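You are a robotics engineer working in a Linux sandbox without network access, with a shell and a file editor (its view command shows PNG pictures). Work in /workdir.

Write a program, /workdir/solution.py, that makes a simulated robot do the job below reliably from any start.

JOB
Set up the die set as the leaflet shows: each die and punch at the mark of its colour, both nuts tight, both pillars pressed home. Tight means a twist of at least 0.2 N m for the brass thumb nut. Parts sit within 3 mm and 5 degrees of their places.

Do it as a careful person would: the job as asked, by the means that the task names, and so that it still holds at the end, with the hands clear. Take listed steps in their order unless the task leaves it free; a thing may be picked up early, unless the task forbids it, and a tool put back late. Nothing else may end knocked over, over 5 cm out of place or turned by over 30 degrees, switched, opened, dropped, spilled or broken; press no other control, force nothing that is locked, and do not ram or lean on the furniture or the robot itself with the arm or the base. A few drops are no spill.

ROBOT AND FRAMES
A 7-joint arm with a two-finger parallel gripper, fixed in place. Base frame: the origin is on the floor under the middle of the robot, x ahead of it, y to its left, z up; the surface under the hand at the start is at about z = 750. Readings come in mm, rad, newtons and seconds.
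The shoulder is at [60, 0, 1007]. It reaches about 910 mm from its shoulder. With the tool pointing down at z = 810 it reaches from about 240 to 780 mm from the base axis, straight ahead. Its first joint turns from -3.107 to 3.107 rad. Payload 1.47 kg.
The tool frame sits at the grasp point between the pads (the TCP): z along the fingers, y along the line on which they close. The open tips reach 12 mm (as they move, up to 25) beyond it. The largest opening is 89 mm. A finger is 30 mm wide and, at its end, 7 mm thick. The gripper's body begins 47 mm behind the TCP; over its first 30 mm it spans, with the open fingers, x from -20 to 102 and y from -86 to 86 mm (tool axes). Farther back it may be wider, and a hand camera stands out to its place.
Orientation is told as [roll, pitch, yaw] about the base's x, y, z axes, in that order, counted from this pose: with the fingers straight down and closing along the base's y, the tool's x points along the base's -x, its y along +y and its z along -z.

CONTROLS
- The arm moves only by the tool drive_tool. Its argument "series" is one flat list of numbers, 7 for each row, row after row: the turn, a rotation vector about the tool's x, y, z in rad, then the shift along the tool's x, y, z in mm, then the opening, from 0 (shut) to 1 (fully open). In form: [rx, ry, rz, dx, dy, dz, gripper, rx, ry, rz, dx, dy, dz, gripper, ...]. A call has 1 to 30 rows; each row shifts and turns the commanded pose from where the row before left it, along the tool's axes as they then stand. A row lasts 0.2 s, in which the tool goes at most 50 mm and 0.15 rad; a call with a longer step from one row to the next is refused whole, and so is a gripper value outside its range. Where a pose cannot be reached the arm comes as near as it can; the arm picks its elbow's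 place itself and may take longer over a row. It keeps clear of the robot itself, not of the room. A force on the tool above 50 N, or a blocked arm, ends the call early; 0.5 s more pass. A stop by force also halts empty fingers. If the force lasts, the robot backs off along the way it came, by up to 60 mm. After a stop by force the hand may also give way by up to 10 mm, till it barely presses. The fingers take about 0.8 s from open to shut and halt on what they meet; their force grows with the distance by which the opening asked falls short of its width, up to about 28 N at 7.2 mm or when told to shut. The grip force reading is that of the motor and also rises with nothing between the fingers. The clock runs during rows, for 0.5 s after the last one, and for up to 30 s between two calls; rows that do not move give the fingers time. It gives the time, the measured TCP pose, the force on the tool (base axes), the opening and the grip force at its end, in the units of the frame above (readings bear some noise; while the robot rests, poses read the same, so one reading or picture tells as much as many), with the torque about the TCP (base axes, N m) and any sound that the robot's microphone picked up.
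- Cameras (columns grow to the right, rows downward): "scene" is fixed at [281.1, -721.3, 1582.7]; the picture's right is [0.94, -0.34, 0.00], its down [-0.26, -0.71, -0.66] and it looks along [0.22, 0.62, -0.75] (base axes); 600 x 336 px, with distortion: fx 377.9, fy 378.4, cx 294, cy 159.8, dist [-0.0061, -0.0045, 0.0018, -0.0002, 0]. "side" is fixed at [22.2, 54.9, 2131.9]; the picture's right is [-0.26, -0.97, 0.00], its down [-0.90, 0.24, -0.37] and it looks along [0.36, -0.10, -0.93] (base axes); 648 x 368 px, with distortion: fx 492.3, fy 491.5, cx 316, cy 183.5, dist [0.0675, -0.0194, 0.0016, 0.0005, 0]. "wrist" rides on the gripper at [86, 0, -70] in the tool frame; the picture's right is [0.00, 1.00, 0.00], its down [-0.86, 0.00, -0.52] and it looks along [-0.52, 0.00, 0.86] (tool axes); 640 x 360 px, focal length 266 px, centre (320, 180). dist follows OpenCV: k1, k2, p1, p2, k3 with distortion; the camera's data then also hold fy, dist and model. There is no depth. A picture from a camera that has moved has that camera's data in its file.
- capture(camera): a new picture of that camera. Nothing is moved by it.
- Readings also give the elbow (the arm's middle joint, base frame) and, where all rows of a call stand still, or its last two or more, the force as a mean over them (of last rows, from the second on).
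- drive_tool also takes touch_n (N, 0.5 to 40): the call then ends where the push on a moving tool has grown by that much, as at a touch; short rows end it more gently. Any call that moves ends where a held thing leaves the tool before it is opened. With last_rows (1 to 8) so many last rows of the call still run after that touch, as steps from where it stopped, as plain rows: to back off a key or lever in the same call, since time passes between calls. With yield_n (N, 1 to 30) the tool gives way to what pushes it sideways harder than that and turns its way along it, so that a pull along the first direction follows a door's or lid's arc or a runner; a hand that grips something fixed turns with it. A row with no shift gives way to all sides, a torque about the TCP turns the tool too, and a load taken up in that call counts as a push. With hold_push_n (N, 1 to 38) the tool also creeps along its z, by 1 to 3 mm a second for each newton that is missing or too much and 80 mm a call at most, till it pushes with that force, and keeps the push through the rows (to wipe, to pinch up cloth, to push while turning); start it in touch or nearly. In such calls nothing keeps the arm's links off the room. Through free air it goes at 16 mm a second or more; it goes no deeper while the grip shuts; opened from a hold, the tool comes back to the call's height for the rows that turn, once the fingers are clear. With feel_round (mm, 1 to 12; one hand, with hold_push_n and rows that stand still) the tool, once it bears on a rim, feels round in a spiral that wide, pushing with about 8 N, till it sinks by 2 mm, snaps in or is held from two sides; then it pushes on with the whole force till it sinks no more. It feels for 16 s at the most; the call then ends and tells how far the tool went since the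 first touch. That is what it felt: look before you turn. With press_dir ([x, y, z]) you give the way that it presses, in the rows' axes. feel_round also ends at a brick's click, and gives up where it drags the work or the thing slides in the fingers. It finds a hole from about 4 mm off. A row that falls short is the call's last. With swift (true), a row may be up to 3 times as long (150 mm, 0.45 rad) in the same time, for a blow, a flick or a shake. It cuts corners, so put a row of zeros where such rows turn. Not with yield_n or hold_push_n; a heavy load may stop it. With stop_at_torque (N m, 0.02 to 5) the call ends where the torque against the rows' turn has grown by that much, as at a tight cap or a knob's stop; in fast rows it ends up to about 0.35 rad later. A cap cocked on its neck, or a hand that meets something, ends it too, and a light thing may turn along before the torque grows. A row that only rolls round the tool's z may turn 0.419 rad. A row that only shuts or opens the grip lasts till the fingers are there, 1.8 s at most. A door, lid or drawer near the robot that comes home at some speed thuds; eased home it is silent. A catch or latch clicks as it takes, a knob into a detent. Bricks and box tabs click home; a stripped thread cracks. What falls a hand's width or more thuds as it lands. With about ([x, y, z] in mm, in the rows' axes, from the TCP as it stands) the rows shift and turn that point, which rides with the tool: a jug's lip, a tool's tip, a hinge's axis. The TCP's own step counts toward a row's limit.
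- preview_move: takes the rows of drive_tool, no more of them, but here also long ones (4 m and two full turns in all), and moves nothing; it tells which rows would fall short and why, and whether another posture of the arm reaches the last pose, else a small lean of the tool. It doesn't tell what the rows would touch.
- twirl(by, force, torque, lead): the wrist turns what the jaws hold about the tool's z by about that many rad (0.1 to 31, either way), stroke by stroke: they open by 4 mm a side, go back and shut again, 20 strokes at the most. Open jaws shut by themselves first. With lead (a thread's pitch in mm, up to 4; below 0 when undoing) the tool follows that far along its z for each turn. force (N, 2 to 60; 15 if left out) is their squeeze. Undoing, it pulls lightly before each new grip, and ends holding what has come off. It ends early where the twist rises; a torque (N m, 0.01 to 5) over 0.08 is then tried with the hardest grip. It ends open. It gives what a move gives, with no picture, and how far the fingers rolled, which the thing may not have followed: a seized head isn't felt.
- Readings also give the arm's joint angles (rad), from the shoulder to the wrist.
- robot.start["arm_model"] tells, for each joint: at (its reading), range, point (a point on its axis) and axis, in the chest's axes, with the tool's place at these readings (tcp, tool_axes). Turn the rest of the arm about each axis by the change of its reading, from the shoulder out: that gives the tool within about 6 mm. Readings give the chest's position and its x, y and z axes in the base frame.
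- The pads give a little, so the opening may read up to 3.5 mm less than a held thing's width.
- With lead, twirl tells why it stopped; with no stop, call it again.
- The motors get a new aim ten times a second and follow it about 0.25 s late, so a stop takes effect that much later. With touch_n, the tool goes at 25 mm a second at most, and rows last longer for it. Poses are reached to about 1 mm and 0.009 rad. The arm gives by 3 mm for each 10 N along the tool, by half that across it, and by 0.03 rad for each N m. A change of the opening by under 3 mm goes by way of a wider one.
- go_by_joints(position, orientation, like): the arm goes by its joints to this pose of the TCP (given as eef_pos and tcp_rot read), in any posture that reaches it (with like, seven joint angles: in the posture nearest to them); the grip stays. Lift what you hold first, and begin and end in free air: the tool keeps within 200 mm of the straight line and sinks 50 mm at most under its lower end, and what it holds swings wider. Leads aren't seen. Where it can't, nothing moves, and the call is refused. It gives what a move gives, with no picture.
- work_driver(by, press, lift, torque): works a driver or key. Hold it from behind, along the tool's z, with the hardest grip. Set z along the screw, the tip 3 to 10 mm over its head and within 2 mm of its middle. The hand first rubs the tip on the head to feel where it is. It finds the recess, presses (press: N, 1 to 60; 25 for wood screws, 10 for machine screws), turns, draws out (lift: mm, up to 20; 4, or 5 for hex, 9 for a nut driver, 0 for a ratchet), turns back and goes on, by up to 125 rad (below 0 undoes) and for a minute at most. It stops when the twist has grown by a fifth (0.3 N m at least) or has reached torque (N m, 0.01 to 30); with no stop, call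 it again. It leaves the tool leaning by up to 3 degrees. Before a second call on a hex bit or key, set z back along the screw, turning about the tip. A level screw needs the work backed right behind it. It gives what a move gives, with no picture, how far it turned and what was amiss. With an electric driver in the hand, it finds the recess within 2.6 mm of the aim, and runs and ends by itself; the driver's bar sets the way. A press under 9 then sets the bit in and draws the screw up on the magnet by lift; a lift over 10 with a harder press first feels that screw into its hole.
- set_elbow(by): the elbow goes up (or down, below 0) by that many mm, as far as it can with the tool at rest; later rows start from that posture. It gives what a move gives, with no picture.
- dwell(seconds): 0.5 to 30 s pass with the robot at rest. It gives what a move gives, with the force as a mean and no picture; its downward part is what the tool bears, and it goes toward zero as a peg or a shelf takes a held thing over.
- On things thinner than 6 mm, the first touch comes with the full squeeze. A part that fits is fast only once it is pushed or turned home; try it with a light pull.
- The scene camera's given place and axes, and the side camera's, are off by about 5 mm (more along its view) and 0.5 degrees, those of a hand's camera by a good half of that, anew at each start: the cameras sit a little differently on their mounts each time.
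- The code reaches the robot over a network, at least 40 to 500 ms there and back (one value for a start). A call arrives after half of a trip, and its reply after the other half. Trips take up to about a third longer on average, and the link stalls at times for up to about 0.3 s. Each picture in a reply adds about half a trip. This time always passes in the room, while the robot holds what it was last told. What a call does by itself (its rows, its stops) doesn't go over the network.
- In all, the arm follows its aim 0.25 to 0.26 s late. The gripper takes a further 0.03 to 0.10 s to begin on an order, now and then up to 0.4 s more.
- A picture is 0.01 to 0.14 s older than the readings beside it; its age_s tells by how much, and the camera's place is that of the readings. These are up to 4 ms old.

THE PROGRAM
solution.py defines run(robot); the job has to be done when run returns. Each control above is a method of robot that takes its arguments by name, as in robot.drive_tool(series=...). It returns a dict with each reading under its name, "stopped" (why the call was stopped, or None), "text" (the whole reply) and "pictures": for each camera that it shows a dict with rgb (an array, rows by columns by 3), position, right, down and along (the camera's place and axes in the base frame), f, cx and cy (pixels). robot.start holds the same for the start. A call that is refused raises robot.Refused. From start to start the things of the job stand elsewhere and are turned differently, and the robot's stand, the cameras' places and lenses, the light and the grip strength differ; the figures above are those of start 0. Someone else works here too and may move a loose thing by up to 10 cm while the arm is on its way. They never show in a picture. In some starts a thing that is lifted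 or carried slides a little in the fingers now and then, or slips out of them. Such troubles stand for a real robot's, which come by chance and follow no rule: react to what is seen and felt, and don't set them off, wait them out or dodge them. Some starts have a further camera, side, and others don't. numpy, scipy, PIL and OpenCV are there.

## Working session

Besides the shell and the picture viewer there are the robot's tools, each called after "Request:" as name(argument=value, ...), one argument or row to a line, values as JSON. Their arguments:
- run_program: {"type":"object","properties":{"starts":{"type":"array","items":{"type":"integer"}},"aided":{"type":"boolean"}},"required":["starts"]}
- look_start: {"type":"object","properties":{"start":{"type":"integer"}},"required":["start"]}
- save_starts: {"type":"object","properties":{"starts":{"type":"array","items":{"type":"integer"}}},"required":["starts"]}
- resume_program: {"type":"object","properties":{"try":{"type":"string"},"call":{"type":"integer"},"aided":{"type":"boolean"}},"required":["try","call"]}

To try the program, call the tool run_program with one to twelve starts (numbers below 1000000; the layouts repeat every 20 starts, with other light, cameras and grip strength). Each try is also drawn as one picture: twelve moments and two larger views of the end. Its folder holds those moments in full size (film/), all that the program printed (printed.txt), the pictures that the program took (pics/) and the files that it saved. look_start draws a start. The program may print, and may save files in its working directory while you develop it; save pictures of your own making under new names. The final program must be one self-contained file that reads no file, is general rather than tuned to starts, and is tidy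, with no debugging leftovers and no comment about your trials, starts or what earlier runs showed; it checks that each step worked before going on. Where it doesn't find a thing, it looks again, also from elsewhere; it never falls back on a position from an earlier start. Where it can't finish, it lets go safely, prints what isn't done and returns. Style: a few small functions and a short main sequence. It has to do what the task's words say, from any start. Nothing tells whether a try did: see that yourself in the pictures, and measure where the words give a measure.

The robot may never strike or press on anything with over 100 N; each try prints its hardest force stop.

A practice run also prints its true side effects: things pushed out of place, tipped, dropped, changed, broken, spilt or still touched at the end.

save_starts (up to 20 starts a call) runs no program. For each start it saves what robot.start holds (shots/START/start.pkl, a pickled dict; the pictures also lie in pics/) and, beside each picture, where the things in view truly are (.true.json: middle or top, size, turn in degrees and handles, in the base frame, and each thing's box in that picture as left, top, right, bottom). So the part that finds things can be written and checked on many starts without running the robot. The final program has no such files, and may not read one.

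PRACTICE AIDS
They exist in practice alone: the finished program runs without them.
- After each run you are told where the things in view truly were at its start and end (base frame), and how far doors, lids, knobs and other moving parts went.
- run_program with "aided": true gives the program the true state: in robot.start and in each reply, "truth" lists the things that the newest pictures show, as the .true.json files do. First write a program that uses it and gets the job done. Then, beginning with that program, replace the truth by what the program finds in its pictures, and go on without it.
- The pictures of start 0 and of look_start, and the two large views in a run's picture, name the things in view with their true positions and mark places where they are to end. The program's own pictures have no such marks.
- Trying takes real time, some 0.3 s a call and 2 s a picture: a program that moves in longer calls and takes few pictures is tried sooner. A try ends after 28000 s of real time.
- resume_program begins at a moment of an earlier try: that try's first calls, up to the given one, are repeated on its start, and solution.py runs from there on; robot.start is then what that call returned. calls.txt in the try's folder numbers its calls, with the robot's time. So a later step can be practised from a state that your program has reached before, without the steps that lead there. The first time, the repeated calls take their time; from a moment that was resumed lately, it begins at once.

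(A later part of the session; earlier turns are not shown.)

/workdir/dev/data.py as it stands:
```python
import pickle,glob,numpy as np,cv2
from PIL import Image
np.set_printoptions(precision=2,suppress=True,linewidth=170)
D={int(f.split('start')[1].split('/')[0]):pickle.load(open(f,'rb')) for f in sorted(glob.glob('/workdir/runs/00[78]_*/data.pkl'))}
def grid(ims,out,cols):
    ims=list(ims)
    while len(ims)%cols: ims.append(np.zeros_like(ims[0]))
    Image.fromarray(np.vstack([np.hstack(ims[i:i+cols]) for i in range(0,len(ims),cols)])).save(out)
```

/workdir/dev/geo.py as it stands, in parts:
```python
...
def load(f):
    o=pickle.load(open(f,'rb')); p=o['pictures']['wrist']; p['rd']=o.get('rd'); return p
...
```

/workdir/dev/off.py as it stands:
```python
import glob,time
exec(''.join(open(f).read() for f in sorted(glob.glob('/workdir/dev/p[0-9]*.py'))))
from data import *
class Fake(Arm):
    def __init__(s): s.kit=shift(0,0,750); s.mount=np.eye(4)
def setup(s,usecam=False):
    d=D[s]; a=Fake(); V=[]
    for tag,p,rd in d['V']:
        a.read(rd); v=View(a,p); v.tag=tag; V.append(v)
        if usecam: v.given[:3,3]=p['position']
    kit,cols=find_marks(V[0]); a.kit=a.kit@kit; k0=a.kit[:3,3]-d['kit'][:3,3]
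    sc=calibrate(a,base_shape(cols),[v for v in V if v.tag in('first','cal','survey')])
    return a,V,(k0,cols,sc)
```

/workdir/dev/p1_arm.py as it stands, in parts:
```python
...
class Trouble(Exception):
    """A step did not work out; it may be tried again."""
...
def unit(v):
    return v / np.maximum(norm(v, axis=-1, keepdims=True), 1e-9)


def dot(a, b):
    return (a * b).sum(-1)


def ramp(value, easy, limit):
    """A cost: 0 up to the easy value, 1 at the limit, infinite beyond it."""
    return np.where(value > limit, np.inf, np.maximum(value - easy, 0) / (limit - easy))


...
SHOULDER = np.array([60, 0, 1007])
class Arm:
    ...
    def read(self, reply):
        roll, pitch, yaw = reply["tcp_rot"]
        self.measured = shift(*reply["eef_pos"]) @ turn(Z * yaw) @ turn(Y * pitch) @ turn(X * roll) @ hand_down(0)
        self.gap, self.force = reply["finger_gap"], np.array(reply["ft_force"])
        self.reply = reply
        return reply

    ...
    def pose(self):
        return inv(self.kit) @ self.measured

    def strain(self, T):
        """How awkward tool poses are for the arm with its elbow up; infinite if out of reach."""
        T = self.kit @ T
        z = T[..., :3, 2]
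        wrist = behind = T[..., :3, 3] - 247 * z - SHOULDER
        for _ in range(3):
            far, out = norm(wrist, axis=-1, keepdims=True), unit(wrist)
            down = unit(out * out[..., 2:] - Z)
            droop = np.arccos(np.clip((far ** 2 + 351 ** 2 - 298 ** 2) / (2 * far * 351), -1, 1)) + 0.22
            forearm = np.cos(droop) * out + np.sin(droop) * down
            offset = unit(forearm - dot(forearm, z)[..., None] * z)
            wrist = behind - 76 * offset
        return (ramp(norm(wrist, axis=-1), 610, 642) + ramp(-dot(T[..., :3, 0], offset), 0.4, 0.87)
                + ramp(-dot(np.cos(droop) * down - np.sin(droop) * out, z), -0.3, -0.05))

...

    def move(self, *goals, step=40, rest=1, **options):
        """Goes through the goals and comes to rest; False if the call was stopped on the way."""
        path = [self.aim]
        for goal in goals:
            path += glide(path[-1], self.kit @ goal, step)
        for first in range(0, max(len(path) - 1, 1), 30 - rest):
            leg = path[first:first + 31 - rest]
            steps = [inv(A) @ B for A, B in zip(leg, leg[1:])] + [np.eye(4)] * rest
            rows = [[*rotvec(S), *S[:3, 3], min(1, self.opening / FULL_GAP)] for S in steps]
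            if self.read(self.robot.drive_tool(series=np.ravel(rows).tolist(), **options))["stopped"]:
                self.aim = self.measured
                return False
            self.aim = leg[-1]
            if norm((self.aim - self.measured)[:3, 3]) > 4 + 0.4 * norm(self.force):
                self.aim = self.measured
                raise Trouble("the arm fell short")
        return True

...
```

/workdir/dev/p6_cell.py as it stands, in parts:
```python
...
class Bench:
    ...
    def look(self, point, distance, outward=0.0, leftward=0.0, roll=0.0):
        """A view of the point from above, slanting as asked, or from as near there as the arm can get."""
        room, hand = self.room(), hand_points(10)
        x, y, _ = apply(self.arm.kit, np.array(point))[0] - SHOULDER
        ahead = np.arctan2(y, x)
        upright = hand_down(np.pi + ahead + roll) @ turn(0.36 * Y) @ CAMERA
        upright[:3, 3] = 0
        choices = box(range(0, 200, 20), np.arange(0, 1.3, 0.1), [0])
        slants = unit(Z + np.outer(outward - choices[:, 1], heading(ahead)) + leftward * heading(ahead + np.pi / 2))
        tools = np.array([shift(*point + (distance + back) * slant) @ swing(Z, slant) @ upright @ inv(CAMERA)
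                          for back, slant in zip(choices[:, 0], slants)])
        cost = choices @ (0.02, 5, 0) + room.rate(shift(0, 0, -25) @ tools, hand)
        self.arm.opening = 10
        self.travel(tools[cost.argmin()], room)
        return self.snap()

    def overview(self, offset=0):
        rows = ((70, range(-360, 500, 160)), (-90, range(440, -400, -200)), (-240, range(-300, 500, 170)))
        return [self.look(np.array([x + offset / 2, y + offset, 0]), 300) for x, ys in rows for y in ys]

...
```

Request:
run_program(
  starts=[20,21,22,23,24,25,26,27,28,29],
  aided=true,
)

```text
start 20: the program crashed; ended at 96 s after 54 calls; force stops 0; side effects: none; picture: runs/010_start20/film.png
truly, at the start (base frame, mm): red die middle [478.0, 194.0, 777.0], turned 62.0 degrees; stripper sleeve middle [748.0, 326.0, 762.0], turned -49.0 degrees; red punch middle [666.0, 170.0, 771.0], turned -23.0 degrees; yellow die middle [488.0, 75.0, 777.0], turned -6.0 degrees; stripper sleeve middle [742.0, 113.0, 774.0], turned 130.0 degrees; yellow punch middle [581.0, 328.0, 776.0], turned -116.0 degrees; green die middle [430.0, 251.0, 762.0], turned 90.0 degrees; stripper sleeve middle [644.0, 221.0, 774.0], turned -15.0 degrees; green punch middle [673.0, 104.0, 788.0], turned 75.0 degrees; blue die middle [544.0, 159.0, 777.0], turned -168.0 degrees; stripper sleeve middle [684.0, 317.0, 762.0], turned 65.0 degrees; blue punch middle [697.0, 215.0, 788.0], turned -90.0 degrees; guide plate middle [524.0, -377.0, 778.0], turned -90.0 degrees; spacer ring middle [432.0, -378.0, 759.0], turned 30.0 degrees; spacer ring middle [446.0, -164.0, 759.0], turned -55.0 degrees; striker plate middle [524.0, -95.0, 791.0], turned -90.0 degrees
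truly, at the end (base frame, mm): red die middle [478.0, 194.0, 777.0], turned 62.0 degrees; stripper sleeve middle [748.0, 326.0, 762.0], turned -49.0 degrees; red punch middle [666.0, 170.0, 771.0], turned -23.0 degrees; yellow die middle [488.0, 75.0, 777.0], turned -6.0 degrees; stripper sleeve middle [742.0, 113.0, 774.0], turned 130.0 degrees; yellow punch middle [581.0, 328.0, 776.0], turned -116.0 degrees; green die middle [430.0, 251.0, 762.0], turned 90.0 degrees; stripper sleeve middle [644.0, 221.0, 774.0], turned -15.0 degrees; green punch middle [673.0, 104.0, 788.0], turned 75.0 degrees; blue die middle [544.0, 159.0, 777.0], turned -168.0 degrees; stripper sleeve middle [684.0, 317.0, 762.0], turned 65.0 degrees; blue punch middle [697.0, 215.0, 788.0], turned -90.0 degrees; guide plate middle [524.0, -377.0, 778.0], turned -90.0 degrees; spacer ring middle [432.0, -378.0, 759.0], turned 30.0 degrees; spacer ring middle [446.0, -164.0, 759.0], turned -55.0 degrees; striker plate middle [524.0, -95.0, 791.0], turned -90.0 degrees
Traceback (most recent call last):
  File "solution.py", line 675, in run
    tag[0]='survey'; W+=b.overview()
                        ~~~~~~~~~~^^
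  File "solution.py", line 659, in overview
    return [self.look(np.array([x + offset / 2, y + offset, 0]), 300) for x, ys in rows for y in ys]
            ~~~~~~~~~^^^^^^^^^^^^^^^^^^^^^^^^^^^^^^^^^^^^^^^^^^^^^^^^
  File "solution.py", line 654, in look
    self.travel(tools[cost.argmin()], room)
    ~~~~~~~~~~~^^^^^^^^^^^^^^^^^^^^^^^^^^^^
  File "solution.py", line 635, in travel
    if not (arm.move(*up, down[0], step=25 if len(load) else 40) and arm.move(down[1], goal, step=25, touch_n=12)):
                                                                     ~~~~~~~~^^^^^^^^^^^^^^^^^^^^^^^^^^^^^^^^^^^^
  File "solution.py", line 145, in move
    raise Trouble("the arm fell short")
<run_path>.Trouble: the arm fell short

start 21: the program ran to its end; ended at 200 s after 127 calls; force stops 0; side effects: none; picture: runs/010_start21/film.png
truly, at the start (base frame, mm): red die middle [474.0, 359.0, 777.0], turned 79.0 degrees; stripper sleeve middle [499.0, 476.0, 762.0], turned -96.0 degrees; red punch middle [629.0, 327.0, 771.0], turned 14.0 degrees; yellow die middle [441.0, 245.0, 762.0], turned -89.0 degrees; stripper sleeve middle [738.0, 399.0, 774.0], turned -175.0 degrees; yellow punch middle [690.0, 452.0, 788.0], turned -54.0 degrees; green die middle [580.0, 450.0, 777.0], turned -83.0 degrees; stripper sleeve middle [446.0, 86.0, 762.0], turned 119.0 degrees; green punch middle [673.0, 258.0, 788.0], turned -36.0 degrees; blue die middle [508.0, 315.0, 777.0], turned -74.0 degrees; stripper sleeve middle [440.0, 313.0, 762.0], turned 156.0 degrees; blue punch middle [675.0, 362.0, 788.0], turned 28.0 degrees; guide plate middle [524.0, -227.0, 778.0], turned -90.0 degrees; spacer ring middle [442.0, -40.0, 759.0], turned 94.0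 degrees; spacer ring middle [747.0, -98.0, 771.0], turned 93.0 degrees; striker plate middle [524.0, 55.0, 791.0], turned -90.0 degrees
truly, at the end (base frame, mm): red die middle [474.0, 359.0, 777.0], turned 79.0 degrees; stripper sleeve middle [499.0, 476.0, 762.0], turned -96.0 degrees; red punch middle [629.0, 327.0, 771.0], turned 14.0 degrees; yellow die middle [441.0, 245.0, 762.0], turned -89.0 degrees; stripper sleeve middle [738.0, 399.0, 774.0], turned -175.0 degrees; yellow punch middle [690.0, 452.0, 788.0], turned -54.0 degrees; green die middle [580.0, 450.0, 777.0], turned -83.0 degrees; stripper sleeve middle [446.0, 86.0, 762.0], turned 119.0 degrees; green punch middle [673.0, 258.0, 788.0], turned -36.0 degrees; blue die middle [508.0, 315.0, 777.0], turned -74.0 degrees; stripper sleeve middle [440.0, 313.0, 762.0], turned 156.0 degrees; blue punch middle [675.0, 362.0, 788.0], turned 28.0 degrees; guide plate middle [524.0, -227.0, 778.0], turned -90.0 degrees; spacer ring middle [442.0, -40.0, 759.0], turned 94.0 degrees; spacer ring middle [747.0, -98.0, 771.0], turned 93.0 degrees; striker plate middle [524.0, 55.0, 791.0], turned -90.0 degrees
the arm fell short [-221.  190.   13.] None [1.464, -1.923, -0.956, 3.163, -1.573, 1.421, 0.846]
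the arm fell short [ 28. 397.  39.] None [3.061, -1.26, -1.599, 1.574, -1.785, 1.609, 0.803]
the arm fell short [-220.  -95.   10.] None [1.037, -1.824, -0.944, 3.166, -1.576, 1.672, 1.019]

start 22: the program ran to its end; ended at 213 s after 126 calls; force stops 0; side effects: none; picture: runs/010_start22/film.png
truly, at the start (base frame, mm): red die middle [475.0, 277.0, 777.0], turned 166.0 degrees; stripper sleeve middle [675.0, 425.0, 762.0], turned -78.0 degrees; red punch middle [697.0, 260.0, 788.0], turned -90.0 degrees; yellow die middle [442.0, 150.0, 765.0], turned -163.0 degrees; stripper sleeve middle [743.0, 213.0, 774.0], turned -44.0 degrees; yellow punch middle [578.0, 419.0, 776.0], turned 93.0 degrees; green die middle [481.0, 378.0, 777.0], turned -146.0 degrees; stripper sleeve middle [473.0, 316.0, 774.0], turned -94.0 degrees; green punch middle [697.0, 205.0, 788.0], turned -90.0 degrees; blue die middle [527.0, 260.0, 777.0], turned -90.0 degrees; stripper sleeve middle [781.0, 411.0, 762.0], turned -123.0 degrees; blue punch middle [697.0, 315.0, 788.0], turned -90.0 degrees; guide plate middle [524.0, -277.0, 778.0], turned -90.0 degrees; spacer ring middle [767.0, -225.0, 759.0], turned 37.0 degrees; spacer ring middle [446.0, -167.0, 759.0], turned 8.0 degrees; striker plate middle [524.0, 5.0, 791.0], turned -90.0 degrees
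truly, at the end (base frame, mm): red die middle [475.0, 277.0, 777.0], turned 166.0 degrees; stripper sleeve middle [675.0, 425.0, 762.0], turned -78.0 degrees; red punch middle [697.0, 260.0, 788.0], turned -90.0 degrees; yellow die middle [442.0, 150.0, 765.0], turned -163.0 degrees; stripper sleeve middle [743.0, 213.0, 774.0], turned -44.0 degrees; yellow punch middle [578.0, 419.0, 776.0], turned 93.0 degrees; green die middle [481.0, 378.0, 777.0], turned -146.0 degrees; stripper sleeve middle [473.0, 316.0, 774.0], turned -94.0 degrees; green punch middle [697.0, 205.0, 788.0], turned -90.0 degrees; blue die middle [527.0, 260.0, 777.0], turned -90.0 degrees; stripper sleeve middle [781.0, 411.0, 762.0], turned -123.0 degrees; blue punch middle [697.0, 315.0, 788.0], turned -90.0 degrees; guide plate middle [524.0, -277.0, 778.0], turned -90.0 degrees; spacer ring middle [767.0, -225.0, 759.0], turned 37.0 degrees; spacer ring middle [446.0, -167.0, 759.0], turned 8.0 degrees; striker plate middle [524.0, 5.0, 791.0], turned -90.0 degrees
the arm fell short [-220.  145.   16.] None [2.475, 1.84, -1.738, 2.655, 1.37, 1.391, -0.625]
the arm fell short [-216. -172.   10.] None [0.391, -1.503, -0.932, 3.163, -1.557, 1.134, 0.965]

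start 23: the program ran to its end; ended at 191 s after 121 calls; force stops 0; side effects: none; picture: runs/010_start23/film.png
truly, at the start (base frame, mm): red die middle [563.0, 199.0, 777.0], turned 51.0 degrees; stripper sleeve middle [581.0, -107.0, 774.0], turned 89.0 degrees; red punch middle [697.0, 160.0, 788.0], turned -90.0 degrees; yellow die middle [472.0, 62.0, 777.0], turned 67.0 degrees; stripper sleeve middle [579.0, 24.0, 774.0], turned 71.0 degrees; yellow punch middle [628.0, 333.0, 764.0], turned 171.0 degrees; green die middle [562.0, 326.0, 765.0], turned 178.0 degrees; stripper sleeve middle [766.0, 324.0, 760.0], turned 150.0 degrees; green punch middle [723.0, 112.0, 788.0], turned -121.0 degrees; blue die middle [534.0, 134.0, 777.0], turned -113.0 degrees; stripper sleeve middle [535.0, 83.0, 774.0], turned -86.0 degrees; blue punch middle [652.0, 189.0, 788.0], turned 89.0 degrees; guide plate middle [524.0, -377.0, 778.0], turned -90.0 degrees; spacer ring middle [751.0, -355.0, 771.0], turned 65.0 degrees; spacer ring middle [476.0, -45.0, 771.0], turned 5.0 degrees; striker plate middle [524.0, -95.0, 791.0], turned -90.0 degrees
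truly, at the end (base frame, mm): red die middle [563.0, 199.0, 777.0], turned 51.0 degrees; stripper sleeve middle [581.0, -107.0, 774.0], turned 89.0 degrees; red punch middle [697.0, 160.0, 788.0], turned -90.0 degrees; yellow die middle [472.0, 62.0, 777.0], turned 67.0 degrees; stripper sleeve middle [579.0, 24.0, 774.0], turned 71.0 degrees; yellow punch middle [628.0, 333.0, 764.0], turned 171.0 degrees; green die middle [562.0, 326.0, 765.0], turned 178.0 degrees; stripper sleeve middle [766.0, 324.0, 760.0], turned 150.0 degrees; green punch middle [723.0, 112.0, 788.0], turned -121.0 degrees; blue die middle [534.0, 134.0, 777.0], turned -113.0 degrees; stripper sleeve middle [535.0, 83.0, 774.0], turned -86.0 degrees; blue punch middle [652.0, 189.0, 788.0], turned 89.0 degrees; guide plate middle [524.0, -377.0, 778.0], turned -90.0 degrees; spacer ring middle [751.0, -355.0, 771.0], turned 65.0 degrees; spacer ring middle [476.0, -45.0, 771.0], turned 5.0 degrees; striker plate middle [524.0, -95.0, 791.0], turned -90.0 degrees
the arm fell short [-190.  157.   27.] None [2.375, 1.787, -1.808, 2.84, 1.443, 1.297, -0.66]
the arm fell short [-186.   50.   21.] None [2.32, 1.758, -1.861, 3.035, 1.506, 1.185, -0.661]
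the arm fell short [-138.   -0.   41.] None [2.089, 1.634, -2.04, 3.047, 1.658, 1.105, -0.878]

start 24: the program ran to its end; ended at 215 s after 117 calls; force stops 0; side effects: none; picture: runs/010_start24/film.png
truly, at the start (base frame, mm): red die middle [582.0, 230.0, 777.0], turned -50.0 degrees; stripper sleeve middle [450.0, 126.0, 762.0], turned -65.0 degrees; red punch middle [784.0, 184.0, 776.0], turned -108.0 degrees; yellow die middle [576.0, 6.0, 777.0], turned 32.0 degrees; stripper sleeve middle [581.0, 145.0, 774.0], turned 56.0 degrees; yellow punch middle [756.0, 265.0, 788.0], turned -17.0 degrees; green die middle [489.0, 274.0, 777.0], turned 0.0 degrees; stripper sleeve middle [457.0, 328.0, 762.0], turned 22.0 degrees; green punch middle [689.0, 76.0, 788.0], turned -154.0 degrees; blue die middle [507.0, 155.0, 777.0], turned 129.0 degrees; stripper sleeve middle [616.0, 82.0, 774.0], turned -148.0 degrees; blue punch middle [735.0, 221.0, 788.0], turned 20.0 degrees; guide plate middle [524.0, -377.0, 778.0], turned -90.0 degrees; spacer ring middle [525.0, -69.0, 771.0], turned -166.0 degrees; spacer ring middle [736.0, -215.0, 771.0], turned -104.0 degrees; striker plate middle [429.0, -97.0, 777.0], turned 81.0 degrees
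truly, at the end (base frame, mm): red die middle [582.0, 230.0, 777.0], turned -50.0 degrees; stripper sleeve middle [450.0, 126.0, 762.0], turned -65.0 degrees; red punch middle [784.0, 184.0, 776.0], turned -108.0 degrees; yellow die middle [576.0, 6.0, 777.0], turned 32.0 degrees; stripper sleeve middle [581.0, 145.0, 774.0], turned 56.0 degrees; yellow punch middle [756.0, 265.0, 788.0], turned -17.0 degrees; green die middle [489.0, 274.0, 777.0], turned 0.0 degrees; stripper sleeve middle [457.0, 328.0, 762.0], turned 22.0 degrees; green punch middle [689.0, 76.0, 788.0], turned -154.0 degrees; blue die middle [507.0, 155.0, 777.0], turned 129.0 degrees; stripper sleeve middle [616.0, 82.0, 774.0], turned -148.0 degrees; blue punch middle [735.0, 221.0, 788.0], turned 20.0 degrees; guide plate middle [524.0, -377.0, 778.0], turned -90.0 degrees; spacer ring middle [525.0, -69.0, 771.0], turned -166.0 degrees; spacer ring middle [736.0, -215.0, 771.0], turned -104.0 degrees; striker plate middle [429.0, -97.0, 777.0], turned 81.0 degrees
the arm fell short [-137.   26.   21.] None [2.19, 1.646, -2.007, 3.047, 1.611, 1.091, -0.813]
the arm fell short [-233.   -2.   27.] None [2.295, 1.728, -1.852, 3.046, 1.353, 1.171, -0.552]

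start 25: the program ran to its end; ended at 208 s after 135 calls; force stops 0; side effects: none; picture: runs/010_start25/film.png
truly, at the start (base frame, mm): red die middle [567.0, 248.0, 777.0], turned -16.0 degrees; stripper sleeve middle [738.0, 252.0, 774.0], turned -138.0 degrees; red punch middle [645.0, 166.0, 771.0], turned 62.0 degrees; yellow die middle [499.0, 127.0, 777.0], turned 105.0 degrees; stripper sleeve middle [581.0, 41.0, 774.0], turned 98.0 degrees; yellow punch middle [587.0, 299.0, 788.0], turned 102.0 degrees; green die middle [544.0, 388.0, 765.0], turned 166.0 degrees; stripper sleeve middle [769.0, 299.0, 762.0], turned 5.0 degrees; green punch middle [730.0, 134.0, 788.0], turned 17.0 degrees; blue die middle [431.0, 225.0, 762.0], turned 90.0 degrees; stripper sleeve middle [725.0, 367.0, 762.0], turned -100.0 degrees; blue punch middle [658.0, 278.0, 788.0], turned 45.0 degrees; guide plate middle [524.0, -327.0, 778.0], turned -90.0 degrees; spacer ring middle [731.0, -242.0, 771.0], turned -177.0 degrees; spacer ring middle [445.0, -341.0, 759.0], turned 84.0 degrees; striker plate middle [524.0, -45.0, 791.0], turned -90.0 degrees
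truly, at the end (base frame, mm): red die middle [567.0, 248.0, 777.0], turned -16.0 degrees; stripper sleeve middle [738.0, 252.0, 774.0], turned -138.0 degrees; red punch middle [645.0, 166.0, 771.0], turned 62.0 degrees; yellow die middle [499.0, 127.0, 777.0], turned 105.0 degrees; stripper sleeve middle [581.0, 41.0, 774.0], turned 98.0 degrees; yellow punch middle [587.0, 299.0, 788.0], turned 102.0 degrees; green die middle [544.0, 388.0, 765.0], turned 166.0 degrees; stripper sleeve middle [769.0, 299.0, 762.0], turned 5.0 degrees; green punch middle [730.0, 134.0, 788.0], turned 17.0 degrees; blue die middle [431.0, 225.0, 762.0], turned 90.0 degrees; stripper sleeve middle [725.0, 367.0, 762.0], turned -100.0 degrees; blue punch middle [658.0, 278.0, 788.0], turned 45.0 degrees; guide plate middle [524.0, -327.0, 778.0], turned -90.0 degrees; spacer ring middle [731.0, -242.0, 771.0], turned -177.0 degrees; spacer ring middle [445.0, -341.0, 759.0], turned 84.0 degrees; striker plate middle [524.0, -45.0, 791.0], turned -90.0 degrees
the arm fell short [-163.  172.   27.] None [2.395, 1.85, -1.84, 2.836, 1.593, 1.349, -0.742]
the arm fell short [-231.  270.   12.] None [1.276, -1.555, -0.88, 3.163, -1.484, 1.089, 0.892]

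start 26: the program crashed; ended at 56 s after 29 calls; force stops 0; side effects: none; picture: runs/010_start26/film.png
truly, at the start (base frame, mm): red die middle [531.0, 244.0, 777.0], turned -91.0 degrees; stripper sleeve middle [591.0, 200.0, 774.0], turned 48.0 degrees; red punch middle [667.0, 166.0, 771.0], turned 3.0 degrees; yellow die middle [437.0, 74.0, 762.0], turned -88.0 degrees; stripper sleeve middle [692.0, 374.0, 762.0], turned 61.0 degrees; yellow punch middle [623.0, 380.0, 764.0], turned -114.0 degrees; green die middle [602.0, 303.0, 777.0], turned -85.0 degrees; stripper sleeve middle [507.0, 162.0, 774.0], turned 73.0 degrees; green punch middle [726.0, 148.0, 788.0], turned -142.0 degrees; blue die middle [441.0, 186.0, 763.0], turned -89.0 degrees; stripper sleeve middle [643.0, 307.0, 774.0], turned -180.0 degrees; blue punch middle [657.0, 246.0, 788.0], turned 11.0 degrees; guide plate middle [524.0, -327.0, 778.0], turned -90.0 degrees; spacer ring middle [449.0, -86.0, 759.0], turned 74.0 degrees; spacer ring middle [475.0, -133.0, 771.0], turned 172.0 degrees; striker plate middle [524.0, -45.0, 791.0], turned -90.0 degrees
truly, at the end (base frame, mm): red die middle [531.0, 244.0, 777.0], turned -91.0 degrees; stripper sleeve middle [591.0, 200.0, 774.0], turned 48.0 degrees; red punch middle [667.0, 166.0, 771.0], turned 3.0 degrees; yellow die middle [437.0, 74.0, 762.0], turned -88.0 degrees; stripper sleeve middle [692.0, 374.0, 762.0], turned 61.0 degrees; yellow punch middle [623.0, 380.0, 764.0], turned -114.0 degrees; green die middle [602.0, 303.0, 777.0], turned -85.0 degrees; stripper sleeve middle [507.0, 162.0, 774.0], turned 73.0 degrees; green punch middle [726.0, 148.0, 788.0], turned -142.0 degrees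; blue die middle [441.0, 186.0, 763.0], turned -89.0 degrees; stripper sleeve middle [643.0, 307.0, 774.0], turned -180.0 degrees; blue punch middle [657.0, 246.0, 788.0], turned 11.0 degrees; guide plate middle [524.0, -327.0, 778.0], turned -90.0 degrees; spacer ring middle [449.0, -86.0, 759.0], turned 74.0 degrees; spacer ring middle [475.0, -133.0, 771.0], turned 172.0 degrees; striker plate middle [524.0, -45.0, 791.0], turned -90.0 degrees
Traceback (most recent call last):
  File "solution.py", line 675, in run
    tag[0]='survey'; W+=b.overview()
                        ~~~~~~~~~~^^
  File "solution.py", line 659, in overview
    return [self.look(np.array([x + offset / 2, y + offset, 0]), 300) for x, ys in rows for y in ys]
            ~~~~~~~~~^^^^^^^^^^^^^^^^^^^^^^^^^^^^^^^^^^^^^^^^^^^^^^^^
  File "solution.py", line 654, in look
    self.travel(tools[cost.argmin()], room)
    ~~~~~~~~~~~^^^^^^^^^^^^^^^^^^^^^^^^^^^^
  File "solution.py", line 635, in travel
    if not (arm.move(*up, down[0], step=25 if len(load) else 40) and arm.move(down[1], goal, step=25, touch_n=12)):
            ~~~~~~~~^^^^^^^^^^^^^^^^^^^^^^^^^^^^^^^^^^^^^^^^^^^^
  File "solution.py", line 145, in move
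    raise Trouble("the arm fell short")
<run_path>.Trouble: the arm fell short

start 27: the program ran to its end; ended at 259 s after 153 calls; force stops 0; side effects: none; picture: runs/010_start27/film.png
truly, at the start (base frame, mm): red die middle [527.0, 315.0, 777.0], turned -90.0 degrees; stripper sleeve middle [429.0, 211.0, 762.0], turned -80.0 degrees; red punch middle [697.0, 260.0, 788.0], turned -90.0 degrees; yellow die middle [498.0, 218.0, 777.0], turned -110.0 degrees; stripper sleeve middle [683.0, 422.0, 760.0], turned -177.0 degrees; yellow punch middle [775.0, 408.0, 759.0], turned -57.0 degrees; green die middle [544.0, 432.0, 763.0], turned -180.0 degrees; stripper sleeve middle [447.0, 62.0, 762.0], turned -113.0 degrees; green punch middle [691.0, 181.0, 788.0], turned -11.0 degrees; blue die middle [433.0, 279.0, 762.0], turned 90.0 degrees; stripper sleeve middle [645.0, 385.0, 774.0], turned -7.0 degrees; blue punch middle [753.0, 323.0, 788.0], turned -150.0 degrees; guide plate middle [524.0, -277.0, 778.0], turned -90.0 degrees; spacer ring middle [737.0, -231.0, 771.0], turned -88.0 degrees; spacer ring middle [575.0, -276.0, 771.0], turned 116.0 degrees; striker plate middle [431.0, -42.0, 781.0], turned 20.0 degrees
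truly, at the end (base frame, mm): red die middle [527.0, 315.0, 777.0], turned -90.0 degrees; stripper sleeve middle [429.0, 211.0, 762.0], turned -80.0 degrees; red punch middle [697.0, 260.0, 788.0], turned -90.0 degrees; yellow die middle [498.0, 218.0, 777.0], turned -110.0 degrees; stripper sleeve middle [683.0, 422.0, 760.0], turned -177.0 degrees; yellow punch middle [775.0, 408.0, 759.0], turned -57.0 degrees; green die middle [544.0, 432.0, 763.0], turned -180.0 degrees; stripper sleeve middle [447.0, 62.0, 762.0], turned -113.0 degrees; green punch middle [691.0, 181.0, 788.0], turned -11.0 degrees; blue die middle [433.0, 279.0, 762.0], turned 90.0 degrees; stripper sleeve middle [645.0, 385.0, 774.0], turned -7.0 degrees; blue punch middle [753.0, 323.0, 788.0], turned -150.0 degrees; guide plate middle [524.0, -277.0, 778.0], turned -90.0 degrees; spacer ring middle [737.0, -231.0, 771.0], turned -88.0 degrees; spacer ring middle [575.0, -276.0, 771.0], turned 116.0 degrees; striker plate middle [431.0, -42.0, 781.0], turned 20.0 degrees
the arm fell short [-138. -282.   28.] None [0.445, -1.349, -0.993, 2.901, -1.656, 0.963, 1.04]
the arm fell short [-231.  -47.   31.] None [0.878, -1.588, -0.791, 3.163, -1.401, 1.41, 1.023]

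start 28: the program crashed; ended at 57 s after 26 calls; force stops 0; side effects: none; picture: runs/010_start28/film.png
truly, at the start (base frame, mm): red die middle [631.0, 268.0, 777.0], turned -42.0 degrees; stripper sleeve middle [549.0, -163.0, 774.0], turned 30.0 degrees; red punch middle [651.0, 163.0, 771.0], turned -144.0 degrees; yellow die middle [554.0, 139.0, 777.0], turned 20.0 degrees; stripper sleeve middle [439.0, 138.0, 762.0], turned -132.0 degrees; yellow punch middle [697.0, 363.0, 776.0], turned 138.0 degrees; green die middle [568.0, 349.0, 777.0], turned -179.0 degrees; stripper sleeve middle [644.0, 325.0, 774.0], turned -170.0 degrees; green punch middle [740.0, 138.0, 788.0], turned 69.0 degrees; blue die middle [527.0, 210.0, 777.0], turned -90.0 degrees; stripper sleeve middle [750.0, 302.0, 774.0], turned -147.0 degrees; blue punch middle [788.0, 227.0, 776.0], turned -93.0 degrees; guide plate middle [524.0, -327.0, 778.0], turned -90.0 degrees; spacer ring middle [435.0, -8.0, 759.0], turned 74.0 degrees; spacer ring middle [661.0, -272.0, 771.0], turned 111.0 degrees; striker plate middle [457.0, -86.0, 782.0], turned 10.0 degrees
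truly, at the end (base frame, mm): red die middle [631.0, 268.0, 777.0], turned -42.0 degrees; stripper sleeve middle [549.0, -163.0, 774.0], turned 30.0 degrees; red punch middle [651.0, 163.0, 771.0], turned -144.0 degrees; yellow die middle [554.0, 139.0, 777.0], turned 20.0 degrees; stripper sleeve middle [439.0, 138.0, 762.0], turned -132.0 degrees; yellow punch middle [697.0, 363.0, 776.0], turned 138.0 degrees; green die middle [568.0, 349.0, 777.0], turned -179.0 degrees; stripper sleeve middle [644.0, 325.0, 774.0], turned -170.0 degrees; green punch middle [740.0, 138.0, 788.0], turned 69.0 degrees; blue die middle [527.0, 210.0, 777.0], turned -90.0 degrees; stripper sleeve middle [750.0, 302.0, 774.0], turned -147.0 degrees; blue punch middle [788.0, 227.0, 776.0], turned -93.0 degrees; guide plate middle [524.0, -327.0, 778.0], turned -90.0 degrees; spacer ring middle [435.0, -8.0, 759.0], turned 74.0 degrees; spacer ring middle [661.0, -272.0, 771.0], turned 111.0 degrees; striker plate middle [457.0, -86.0, 782.0], turned 10.0 degrees
Traceback (most recent call last):
  File "solution.py", line 675, in run
    tag[0]='survey'; W+=b.overview()
                        ~~~~~~~~~~^^
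  File "solution.py", line 659, in overview
    return [self.look(np.array([x + offset / 2, y + offset, 0]), 300) for x, ys in rows for y in ys]
            ~~~~~~~~~^^^^^^^^^^^^^^^^^^^^^^^^^^^^^^^^^^^^^^^^^^^^^^^^
  File "solution.py", line 654, in look
    self.travel(tools[cost.argmin()], room)
    ~~~~~~~~~~~^^^^^^^^^^^^^^^^^^^^^^^^^^^^
  File "solution.py", line 635, in travel
    if not (arm.move(*up, down[0], step=25 if len(load) else 40) and arm.move(down[1], goal, step=25, touch_n=12)):
            ~~~~~~~~^^^^^^^^^^^^^^^^^^^^^^^^^^^^^^^^^^^^^^^^^^^^
  File "solution.py", line 145, in move
    raise Trouble("the arm fell short")
<run_path>.Trouble: the arm fell short

start 29: the program ran to its end; ended at 214 s after 128 calls; force stops 0; side effects: none; picture: runs/010_start29/film.png
truly, at the start (base frame, mm): red die middle [527.0, 215.0, 777.0], turned -90.0 degrees; stripper sleeve middle [781.0, 238.0, 760.0], turned 91.0 degrees; red punch middle [646.0, 177.0, 771.0], turned -84.0 degrees; yellow die middle [469.0, 119.0, 777.0], turned -162.0 degrees; stripper sleeve middle [479.0, 169.0, 774.0], turned -113.0 degrees; yellow punch middle [749.0, 337.0, 776.0], turned 178.0 degrees; green die middle [479.0, 241.0, 777.0], turned 127.0 degrees; stripper sleeve middle [581.0, 10.0, 774.0], turned -85.0 degrees; green punch middle [724.0, 96.0, 788.0], turned 103.0 degrees; blue die middle [527.0, 160.0, 777.0], turned -90.0 degrees; stripper sleeve middle [645.0, 287.0, 774.0], turned 142.0 degrees; blue punch middle [662.0, 224.0, 788.0], turned -152.0 degrees; guide plate middle [524.0, -377.0, 778.0], turned -90.0 degrees; spacer ring middle [655.0, -278.0, 771.0], turned -167.0 degrees; spacer ring middle [474.0, -151.0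, 771.0], turned 107.0 degrees; striker plate middle [524.0, -95.0, 791.0], turned -90.0 degrees
truly, at the end (base frame, mm): red die middle [527.0, 215.0, 777.0], turned -90.0 degrees; stripper sleeve middle [781.0, 238.0, 760.0], turned 91.0 degrees; red punch middle [646.0, 177.0, 771.0], turned -84.0 degrees; yellow die middle [469.0, 119.0, 777.0], turned -162.0 degrees; stripper sleeve middle [479.0, 169.0, 774.0], turned -113.0 degrees; yellow punch middle [749.0, 337.0, 776.0], turned 178.0 degrees; green die middle [479.0, 241.0, 777.0], turned 127.0 degrees; stripper sleeve middle [581.0, 10.0, 774.0], turned -85.0 degrees; green punch middle [724.0, 96.0, 788.0], turned 103.0 degrees; blue die middle [527.0, 160.0, 777.0], turned -90.0 degrees; stripper sleeve middle [645.0, 287.0, 774.0], turned 142.0 degrees; blue punch middle [662.0, 224.0, 788.0], turned -152.0 degrees; guide plate middle [524.0, -377.0, 778.0], turned -90.0 degrees; spacer ring middle [655.0, -278.0, 771.0], turned -167.0 degrees; spacer ring middle [474.0, -151.0, 771.0], turned 107.0 degrees; striker plate middle [524.0, -95.0, 791.0], turned -90.0 degrees
the arm fell short [-193.  214.   28.] None [2.386, 1.768, -1.799, 2.702, 1.379, 1.319, -0.661]
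the arm fell short [  -7. -183.   22.] None [0.262, 1.073, -1.384, 1.712, 1.587, 1.545, -0.883]
the arm fell short [-188.  -56.   22.] None [2.072, 1.665, -1.979, 3.044, 1.477, 1.093, -0.712]
the arm fell short [-138.    0.   42.] None [2.108, 1.606, -2.049, 3.047, 1.648, 1.068, -0.876]
```

```bash
cd /workdir && python - <<'E'
import pickle,numpy as np
np.set_printoptions(precision=2,suppress=True,linewidth=170)
d=pickle.load(open('runs/010_start23/data.pkl','rb'))
for tag,p,r in d['V'][:34]: print(tag if isinstance(tag,str) else 'close',r['t'],np.round(r['eef_pos']),np.array(r['tcp_rot']),np.array(r['joint angles']),np.round(r['elbow']))
E
tail -5 runs/010_start26/calls.txt | cut -c1-300; ls runs/010_start26
```

```text
first 7.3 [ 563.    1. 1025.] [ 0.    0.36 -3.14] [-0.04 -0.17  0.04  2.18  0.01  0.78 -0.01] [  65.    3. 1310.]
cal 11.0 [600. -92. 902.] [-0.    0.07  2.98] [-0.12  0.27 -0.05  1.9   0.02  0.89 -0.02] [ 188.  -18. 1276.]
cal 17.2 [636. -78. 903.] [0.   0.05 1.08] [ 0.14  0.46 -0.32  1.63  0.1   1.09  1.87] [ 236.   10. 1249.]
cal 24.4 [531. -80. 909.] [-0.    0.65  2.97] [-0.01 -0.12 -0.23  2.68 -0.34 -0.07  0.27] [  75.  -11. 1305.]
cal 31.6 [ 629. -118.  902.] [-0.01  0.05 -1.41] [ 0.12  0.48 -0.41  1.62  0.26  1.11 -2.11] [ 238.    1. 1246.]
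survey 39.2 [ 670. -414.  947.] [0.   0.46 2.55] [-0.07  0.8  -0.79  1.32  0.74  0.82 -0.38] [ 296.  -56. 1188.]
survey 42.8 [ 682. -275.  955.] [-0.    0.36  2.73] [ 0.21  0.64 -0.83  1.52  0.62  0.86 -0.36] [ 268.    6. 1223.]
survey 46.5 [ 678. -126.  954.] [0.   0.36 2.94] [ 0.55  0.45 -0.86  1.79  0.5   0.73 -0.32] [ 217.   47. 1260.]
survey 50.2 [679.  22. 956.] [-0.    0.36 -3.11] [ 0.76  0.38 -0.81  1.84  0.43  0.7  -0.28] [ 190.   72. 1269.]
survey 53.8 [678. 168. 955.] [ 0.    0.36 -2.88] [ 0.85  0.42 -0.67  1.74  0.4   0.72 -0.25] [ 189.   98. 1258.]
survey 57.6 [682. 318. 955.] [ 0.    0.36 -2.67] [ 0.88  0.62 -0.56  1.43  0.42  0.84 -0.24] [ 216.  140. 1219.]
survey 61.1 [529. 312. 953.] [-0.    0.36 -2.55] [ 1.23  0.13 -0.66  2.09  0.14  0.6  -0.11] [ 116.   62. 1293.]
survey 64.9 [518. 129. 954.] [ 0.    0.36 -2.87] [ 1.05 -0.26 -0.76  2.4  -0.32  0.58  0.24] [  74.  -51. 1300.]
survey 68.7 [515. -51. 954.] [0.   0.36 3.03] [ 0.76 -0.36 -0.85  2.44 -0.48  0.63  0.35] [  34.  -78. 1293.]
survey 72.5 [ 522. -231.  956.] [0.   0.36 2.68] [ 0.77 -0.14 -1.22  2.25 -0.24  0.59  0.17] [  78.  -51. 1300.]
survey 76.2 [ 530. -418.  956.] [-0.    0.36  2.42] [ 0.11  0.5  -0.98  1.78  0.61  0.78 -0.39] [ 229.  -27. 1250.]
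survey 79.9 [ 386. -354.  956.] [0.   0.36 2.31] [ 1.18  0.36 -2.05  2.35  0.55  0.66 -0.4 ] [ 135.   60. 1288.]
survey 83.4 [ 375. -197.  956.] [0.   0.36 2.58] [ 1.73  0.81 -2.34  2.66  0.81  0.88 -0.6 ] [  70.  194. 1234.]
survey 87.5 [367. -48. 955.] [-0.    0.36  2.98] [ 1.96  1.32 -2.32  2.79  1.05  1.31 -0.81] [ -10.  270. 1114.]
survey 91.5 [369.  97. 957.] [ 0.    0.36 -2.84] [ 2.11  1.59 -2.25  2.72  1.24  1.64 -0.94] [ -56.  272. 1033.]
survey 95.3 [377. 249. 957.] [-0.    0.36 -2.48] [ 2.17  1.65 -2.13  2.5   1.47  1.77 -0.95] [ -73.  266. 1014.]
close 101.1 [418. 103. 876.] [ 0.47  0.23 -2.85] [ 2.18  1.72 -1.76  2.56  1.25  1.33 -0.61] [-64. 267. 974.]
close 107.4 [562. 350. 862.] [ 0.48  0.23 -2.47] [ 1.78  1.63 -1.71  1.72  1.33  1.26 -0.53] [ 49. 294. 997.]
close 111.6 [477. 244. 992.] [ 0.01  0.82 -2.61] [ 2.17  1.55 -1.98  2.57  1.89  1.29 -0.99] [ -66.  267. 1034.]
close 115.8 [610. 268. 860.] [-0.48  0.24 -2.75] [ 1.26  1.27 -1.53  1.72  1.76  1.7  -0.87] [ 197.  252. 1092.]
close 120.8 [705. 348. 857.] [ 0.47  0.24 -2.57] [ 1.2   1.64 -1.82  1.02  1.4   1.36 -0.31] [215. 255. 998.]
close 125.2 [614. 253. 971.] [ 0.    0.82 -2.71] [ 1.75  1.47 -1.79  2.16  2.01  1.18 -0.96] [  57.  296. 1049.]
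close 130.0 [743. 263. 857.] [-0.48  0.23 -2.85] [ 0.78  1.36 -1.43  1.04  1.84  1.61 -0.58] [ 301.  164. 1061.]
close 136.4 [ 518. -311.  875.] [0.47 0.24 2.6 ] [ 0.73  1.75 -1.8   1.96  1.41  1.38 -0.61] [311. 155. 965.]
close 140.6 [ 393. -270.  988.] [0.   0.82 2.46] [ 1.11  1.62 -2.05  2.74  1.82  1.33 -0.99] [ 234.  241. 1017.]
close 144.8 [ 456. -385.  876.] [-0.47  0.24  2.32] [ 0.19  1.19 -1.61  1.96  1.67  1.72 -0.98] [ 338.    2. 1119.]
close 151.9 [ 731. -292.  868.] [0.47 0.24 2.81] [ 0.3   1.63 -1.83  1.03  1.4   1.38 -0.32] [ 353.   40. 1005.]
close 156.1 [ 608. -282.  965.] [0.   0.83 2.66] [ 0.83  1.49 -1.78  2.14  2.04  1.16 -0.95] [ 294.  181. 1042.]
close 161.4 [ 676. -378.  882.] [-0.49  0.32  2.5 ] [-0.02  1.33 -1.48  1.24  1.89  1.6  -0.67] [ 348.  -56. 1073.]
25 49.3 s capture
26 51.7 s drive_tool
27 53.1 s drive_tool
28 53.3 s capture
29 55.8 s drive_tool
calls.txt
film
film.png
pics
printed.txt
solution.py
```

View /workdir/runs/010_start26/film.png

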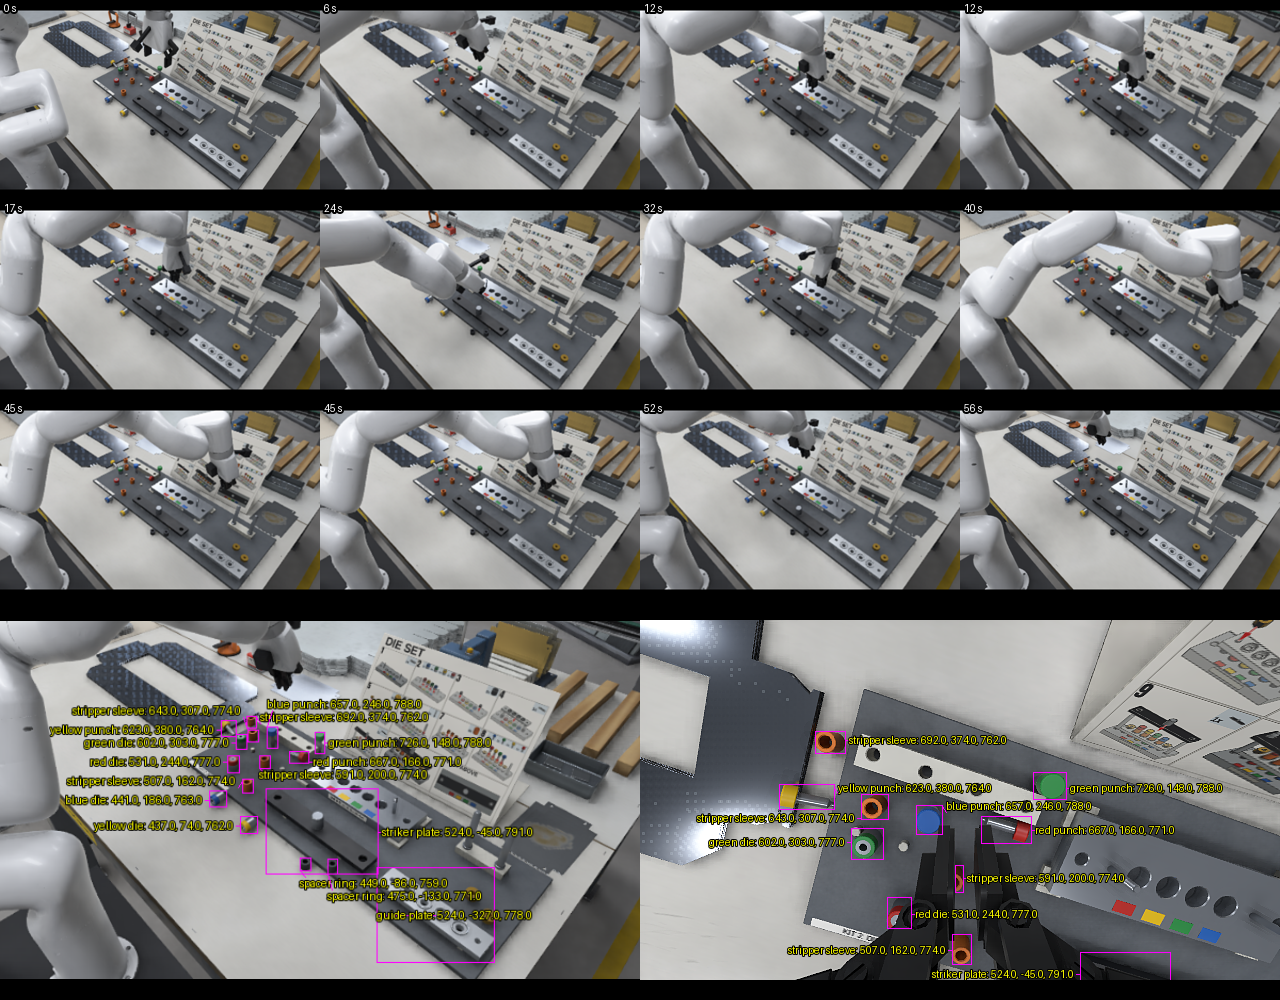

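```bash
cd /workdir
python - <<'E'
import sys; sys.path.insert(0,'/workdir/dev')
from off import *
d=pickle.load(open('runs/010_start23/data.pkl','rb')); a=Fake()
for tag,p,r in d['V'][:5]+D[2]['V'][:13]:
    a.read(r); T=a.measured; z=T[:3,2]; wrist=behind=T[:3,3]-247*z-SHOULDER
    for _ in range(3):
            far, out = norm(wrist, axis=-1, keepdims=True), unit(wrist)
            down = unit(out * out[..., 2:] - Z)
            droop = np.arccos(np.clip((far ** 2 + 351 ** 2 - 298 ** 2) / (2 * far * 351), -1, 1)) + 0.22
            forearm = np.cos(droop) * out + np.sin(droop) * down
            offset = unit(forearm - dot(forearm, z)[..., None] * z)
            wrist = behind - 76 * offset
    print(norm(wrist).round(),np.arccos(forearm@z).round(2),np.array(r['joint angles']))
E
```

```text
411.0 0.78 [-0.04 -0.17  0.04  2.18  0.01  0.78 -0.01]
475.0 0.9 [-0.12  0.27 -0.05  1.9   0.02  0.89 -0.02]
531.0 1.09 [ 0.14  0.46 -0.32  1.63  0.1   1.09  1.87]
273.0 0.27 [-0.01 -0.12 -0.23  2.68 -0.34 -0.07  0.27]
531.0 1.09 [ 0.12  0.48 -0.41  1.62  0.26  1.11 -2.11]
416.0 0.8 [ 0.02 -0.15 -0.02  2.16 -0.    0.79  0.  ]
487.0 0.98 [ 0.03  0.32 -0.02  1.85  0.    0.97  0.01]
514.0 1.02 [ 0.27  0.42 -0.27  1.72  0.13  1.03  1.88]
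313.0 0.07 [ 0.11  0.02 -0.1   2.55 -0.02  0.07  0.03]
512.0 1.01 [-0.1   0.4   0.09  1.73 -0.04  1.01 -1.92]
450.0 0.37 [-0.19  0.27 -0.27  2.01  0.15  0.37 -0.56]
395.0 0.31 [ 0.04  0.09 -0.2   2.24  0.04  0.31 -0.18]
397.0 0.31 [ 0.22  0.09 -0.05  2.23  0.03  0.31  0.15]
466.0 0.39 [ 0.43  0.3   0.04  1.95 -0.02  0.39  0.49]
362.0 0.55 [ 0.51 -0.12  0.13  2.37  0.05  0.55  0.61]
274.0 0.59 [ 0.37 -0.48 -0.12  2.68 -0.09  0.59  0.31]
274.0 0.59 [ 0.11 -0.5  -0.35  2.68 -0.3   0.61 -0.01]
349.0 0.54 [ 0.06 -0.21 -0.66  2.41 -0.25  0.56 -0.43]
```

```bash
cd /workdir && python - <<'E'
p='dev/p1_arm.py'; s=open(p).read()
s=s.replace('''            forearm = np.cos(droop) * out + np.sin(droop) * down
''','''            forearm = (np.cos(droop) + 0.3) * out + np.sin(droop) * down
''')
s=s.replace('''        return (ramp(norm(wrist, axis=-1), 610, 642) + ramp(-dot(T[..., :3, 0], offset), 0.4, 0.87)
                + ramp(-dot(np.cos(droop) * down - np.sin(droop) * out, z), -0.3, -0.05))''','''        far, bend = norm(wrist, axis=-1), dot(np.cos(droop) * down - np.sin(droop) * out, z)
        return (ramp(far, 610, 642) + ramp(-far, -300, -225) + ramp(-bend, -0.5, -0.1)
                + ramp(-dot(T[..., :3, 0], offset), 0.4, 0.87))''')
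s=s.replace('''    def move(self''','''    def raise_elbow(self):
        """The elbow wanders sideways as the arm moves; this puts it back on top."""
        if abs(self.reply["joint angles"][2]) > 0.35:
            log("elbow", self.reply["t"], self.reply["joint angles"], self.reply["elbow"], self.pose[:3, 3])  # dev
            self.read(self.robot.set_elbow(by=300))
            log("   ->", self.reply["t"], self.reply["joint angles"], self.reply["elbow"], self.pose[:3, 3], self.reply["stopped"])  # dev

    def move(self''')
open(p,'w').write(s)
p='dev/p6_cell.py'; s=open(p).read()
s=s.replace('''        if not (arm.move(*up, down[0], step=25 if len(load) else 40) and arm.move(down[1], goal, step=25, touch_n=12)):
            raise Trouble("the arm was stopped on its way")''','''        if not arm.move(*up, down[0], step=25 if len(load) else 40):
            raise Trouble("the arm was stopped on its way")
        arm.raise_elbow()
        if not arm.move(down[1], goal, step=25, touch_n=12):
            raise Trouble("the hand met something")''')
s=s.replace("np.arange(0, 1.3, 0.1)","np.arange(-0.8, 1.3, 0.1)").replace("cost = choices @","cost = abs(choices) @")
s=s.replace('''rows = ((70, range(-360, 500, 160)), (-90, range(440, -400, -200)), (-240, range(-300, 500, 170)))
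        return [self.look(np.array([x + offset / 2, y + offset, 0]), 300) for x, ys in rows for y in ys]''','''rows = ((70, 0, range(-360, 500, 160)), (-100, 0.1, range(440, -400, -200)), (-250, 0.3, range(-300, 500, 170)))
        return [self.look(np.array([x + offset / 2, y + offset, 0]), 300, slant) for x, slant, ys in rows for y in ys]''')
open(p,'w').write(s)
E
cat > dev/x_log.py <<'E'

import pickle,time
LOG=open('log.txt','a')
np.set_printoptions(precision=2,suppress=True,linewidth=200)
def log(*a): print(*a,file=LOG,flush=True)
E
cat dev/p[0-9]*.py dev/x_log.py dev/x_collect.py > solution.py
```

```text
(no output)
```

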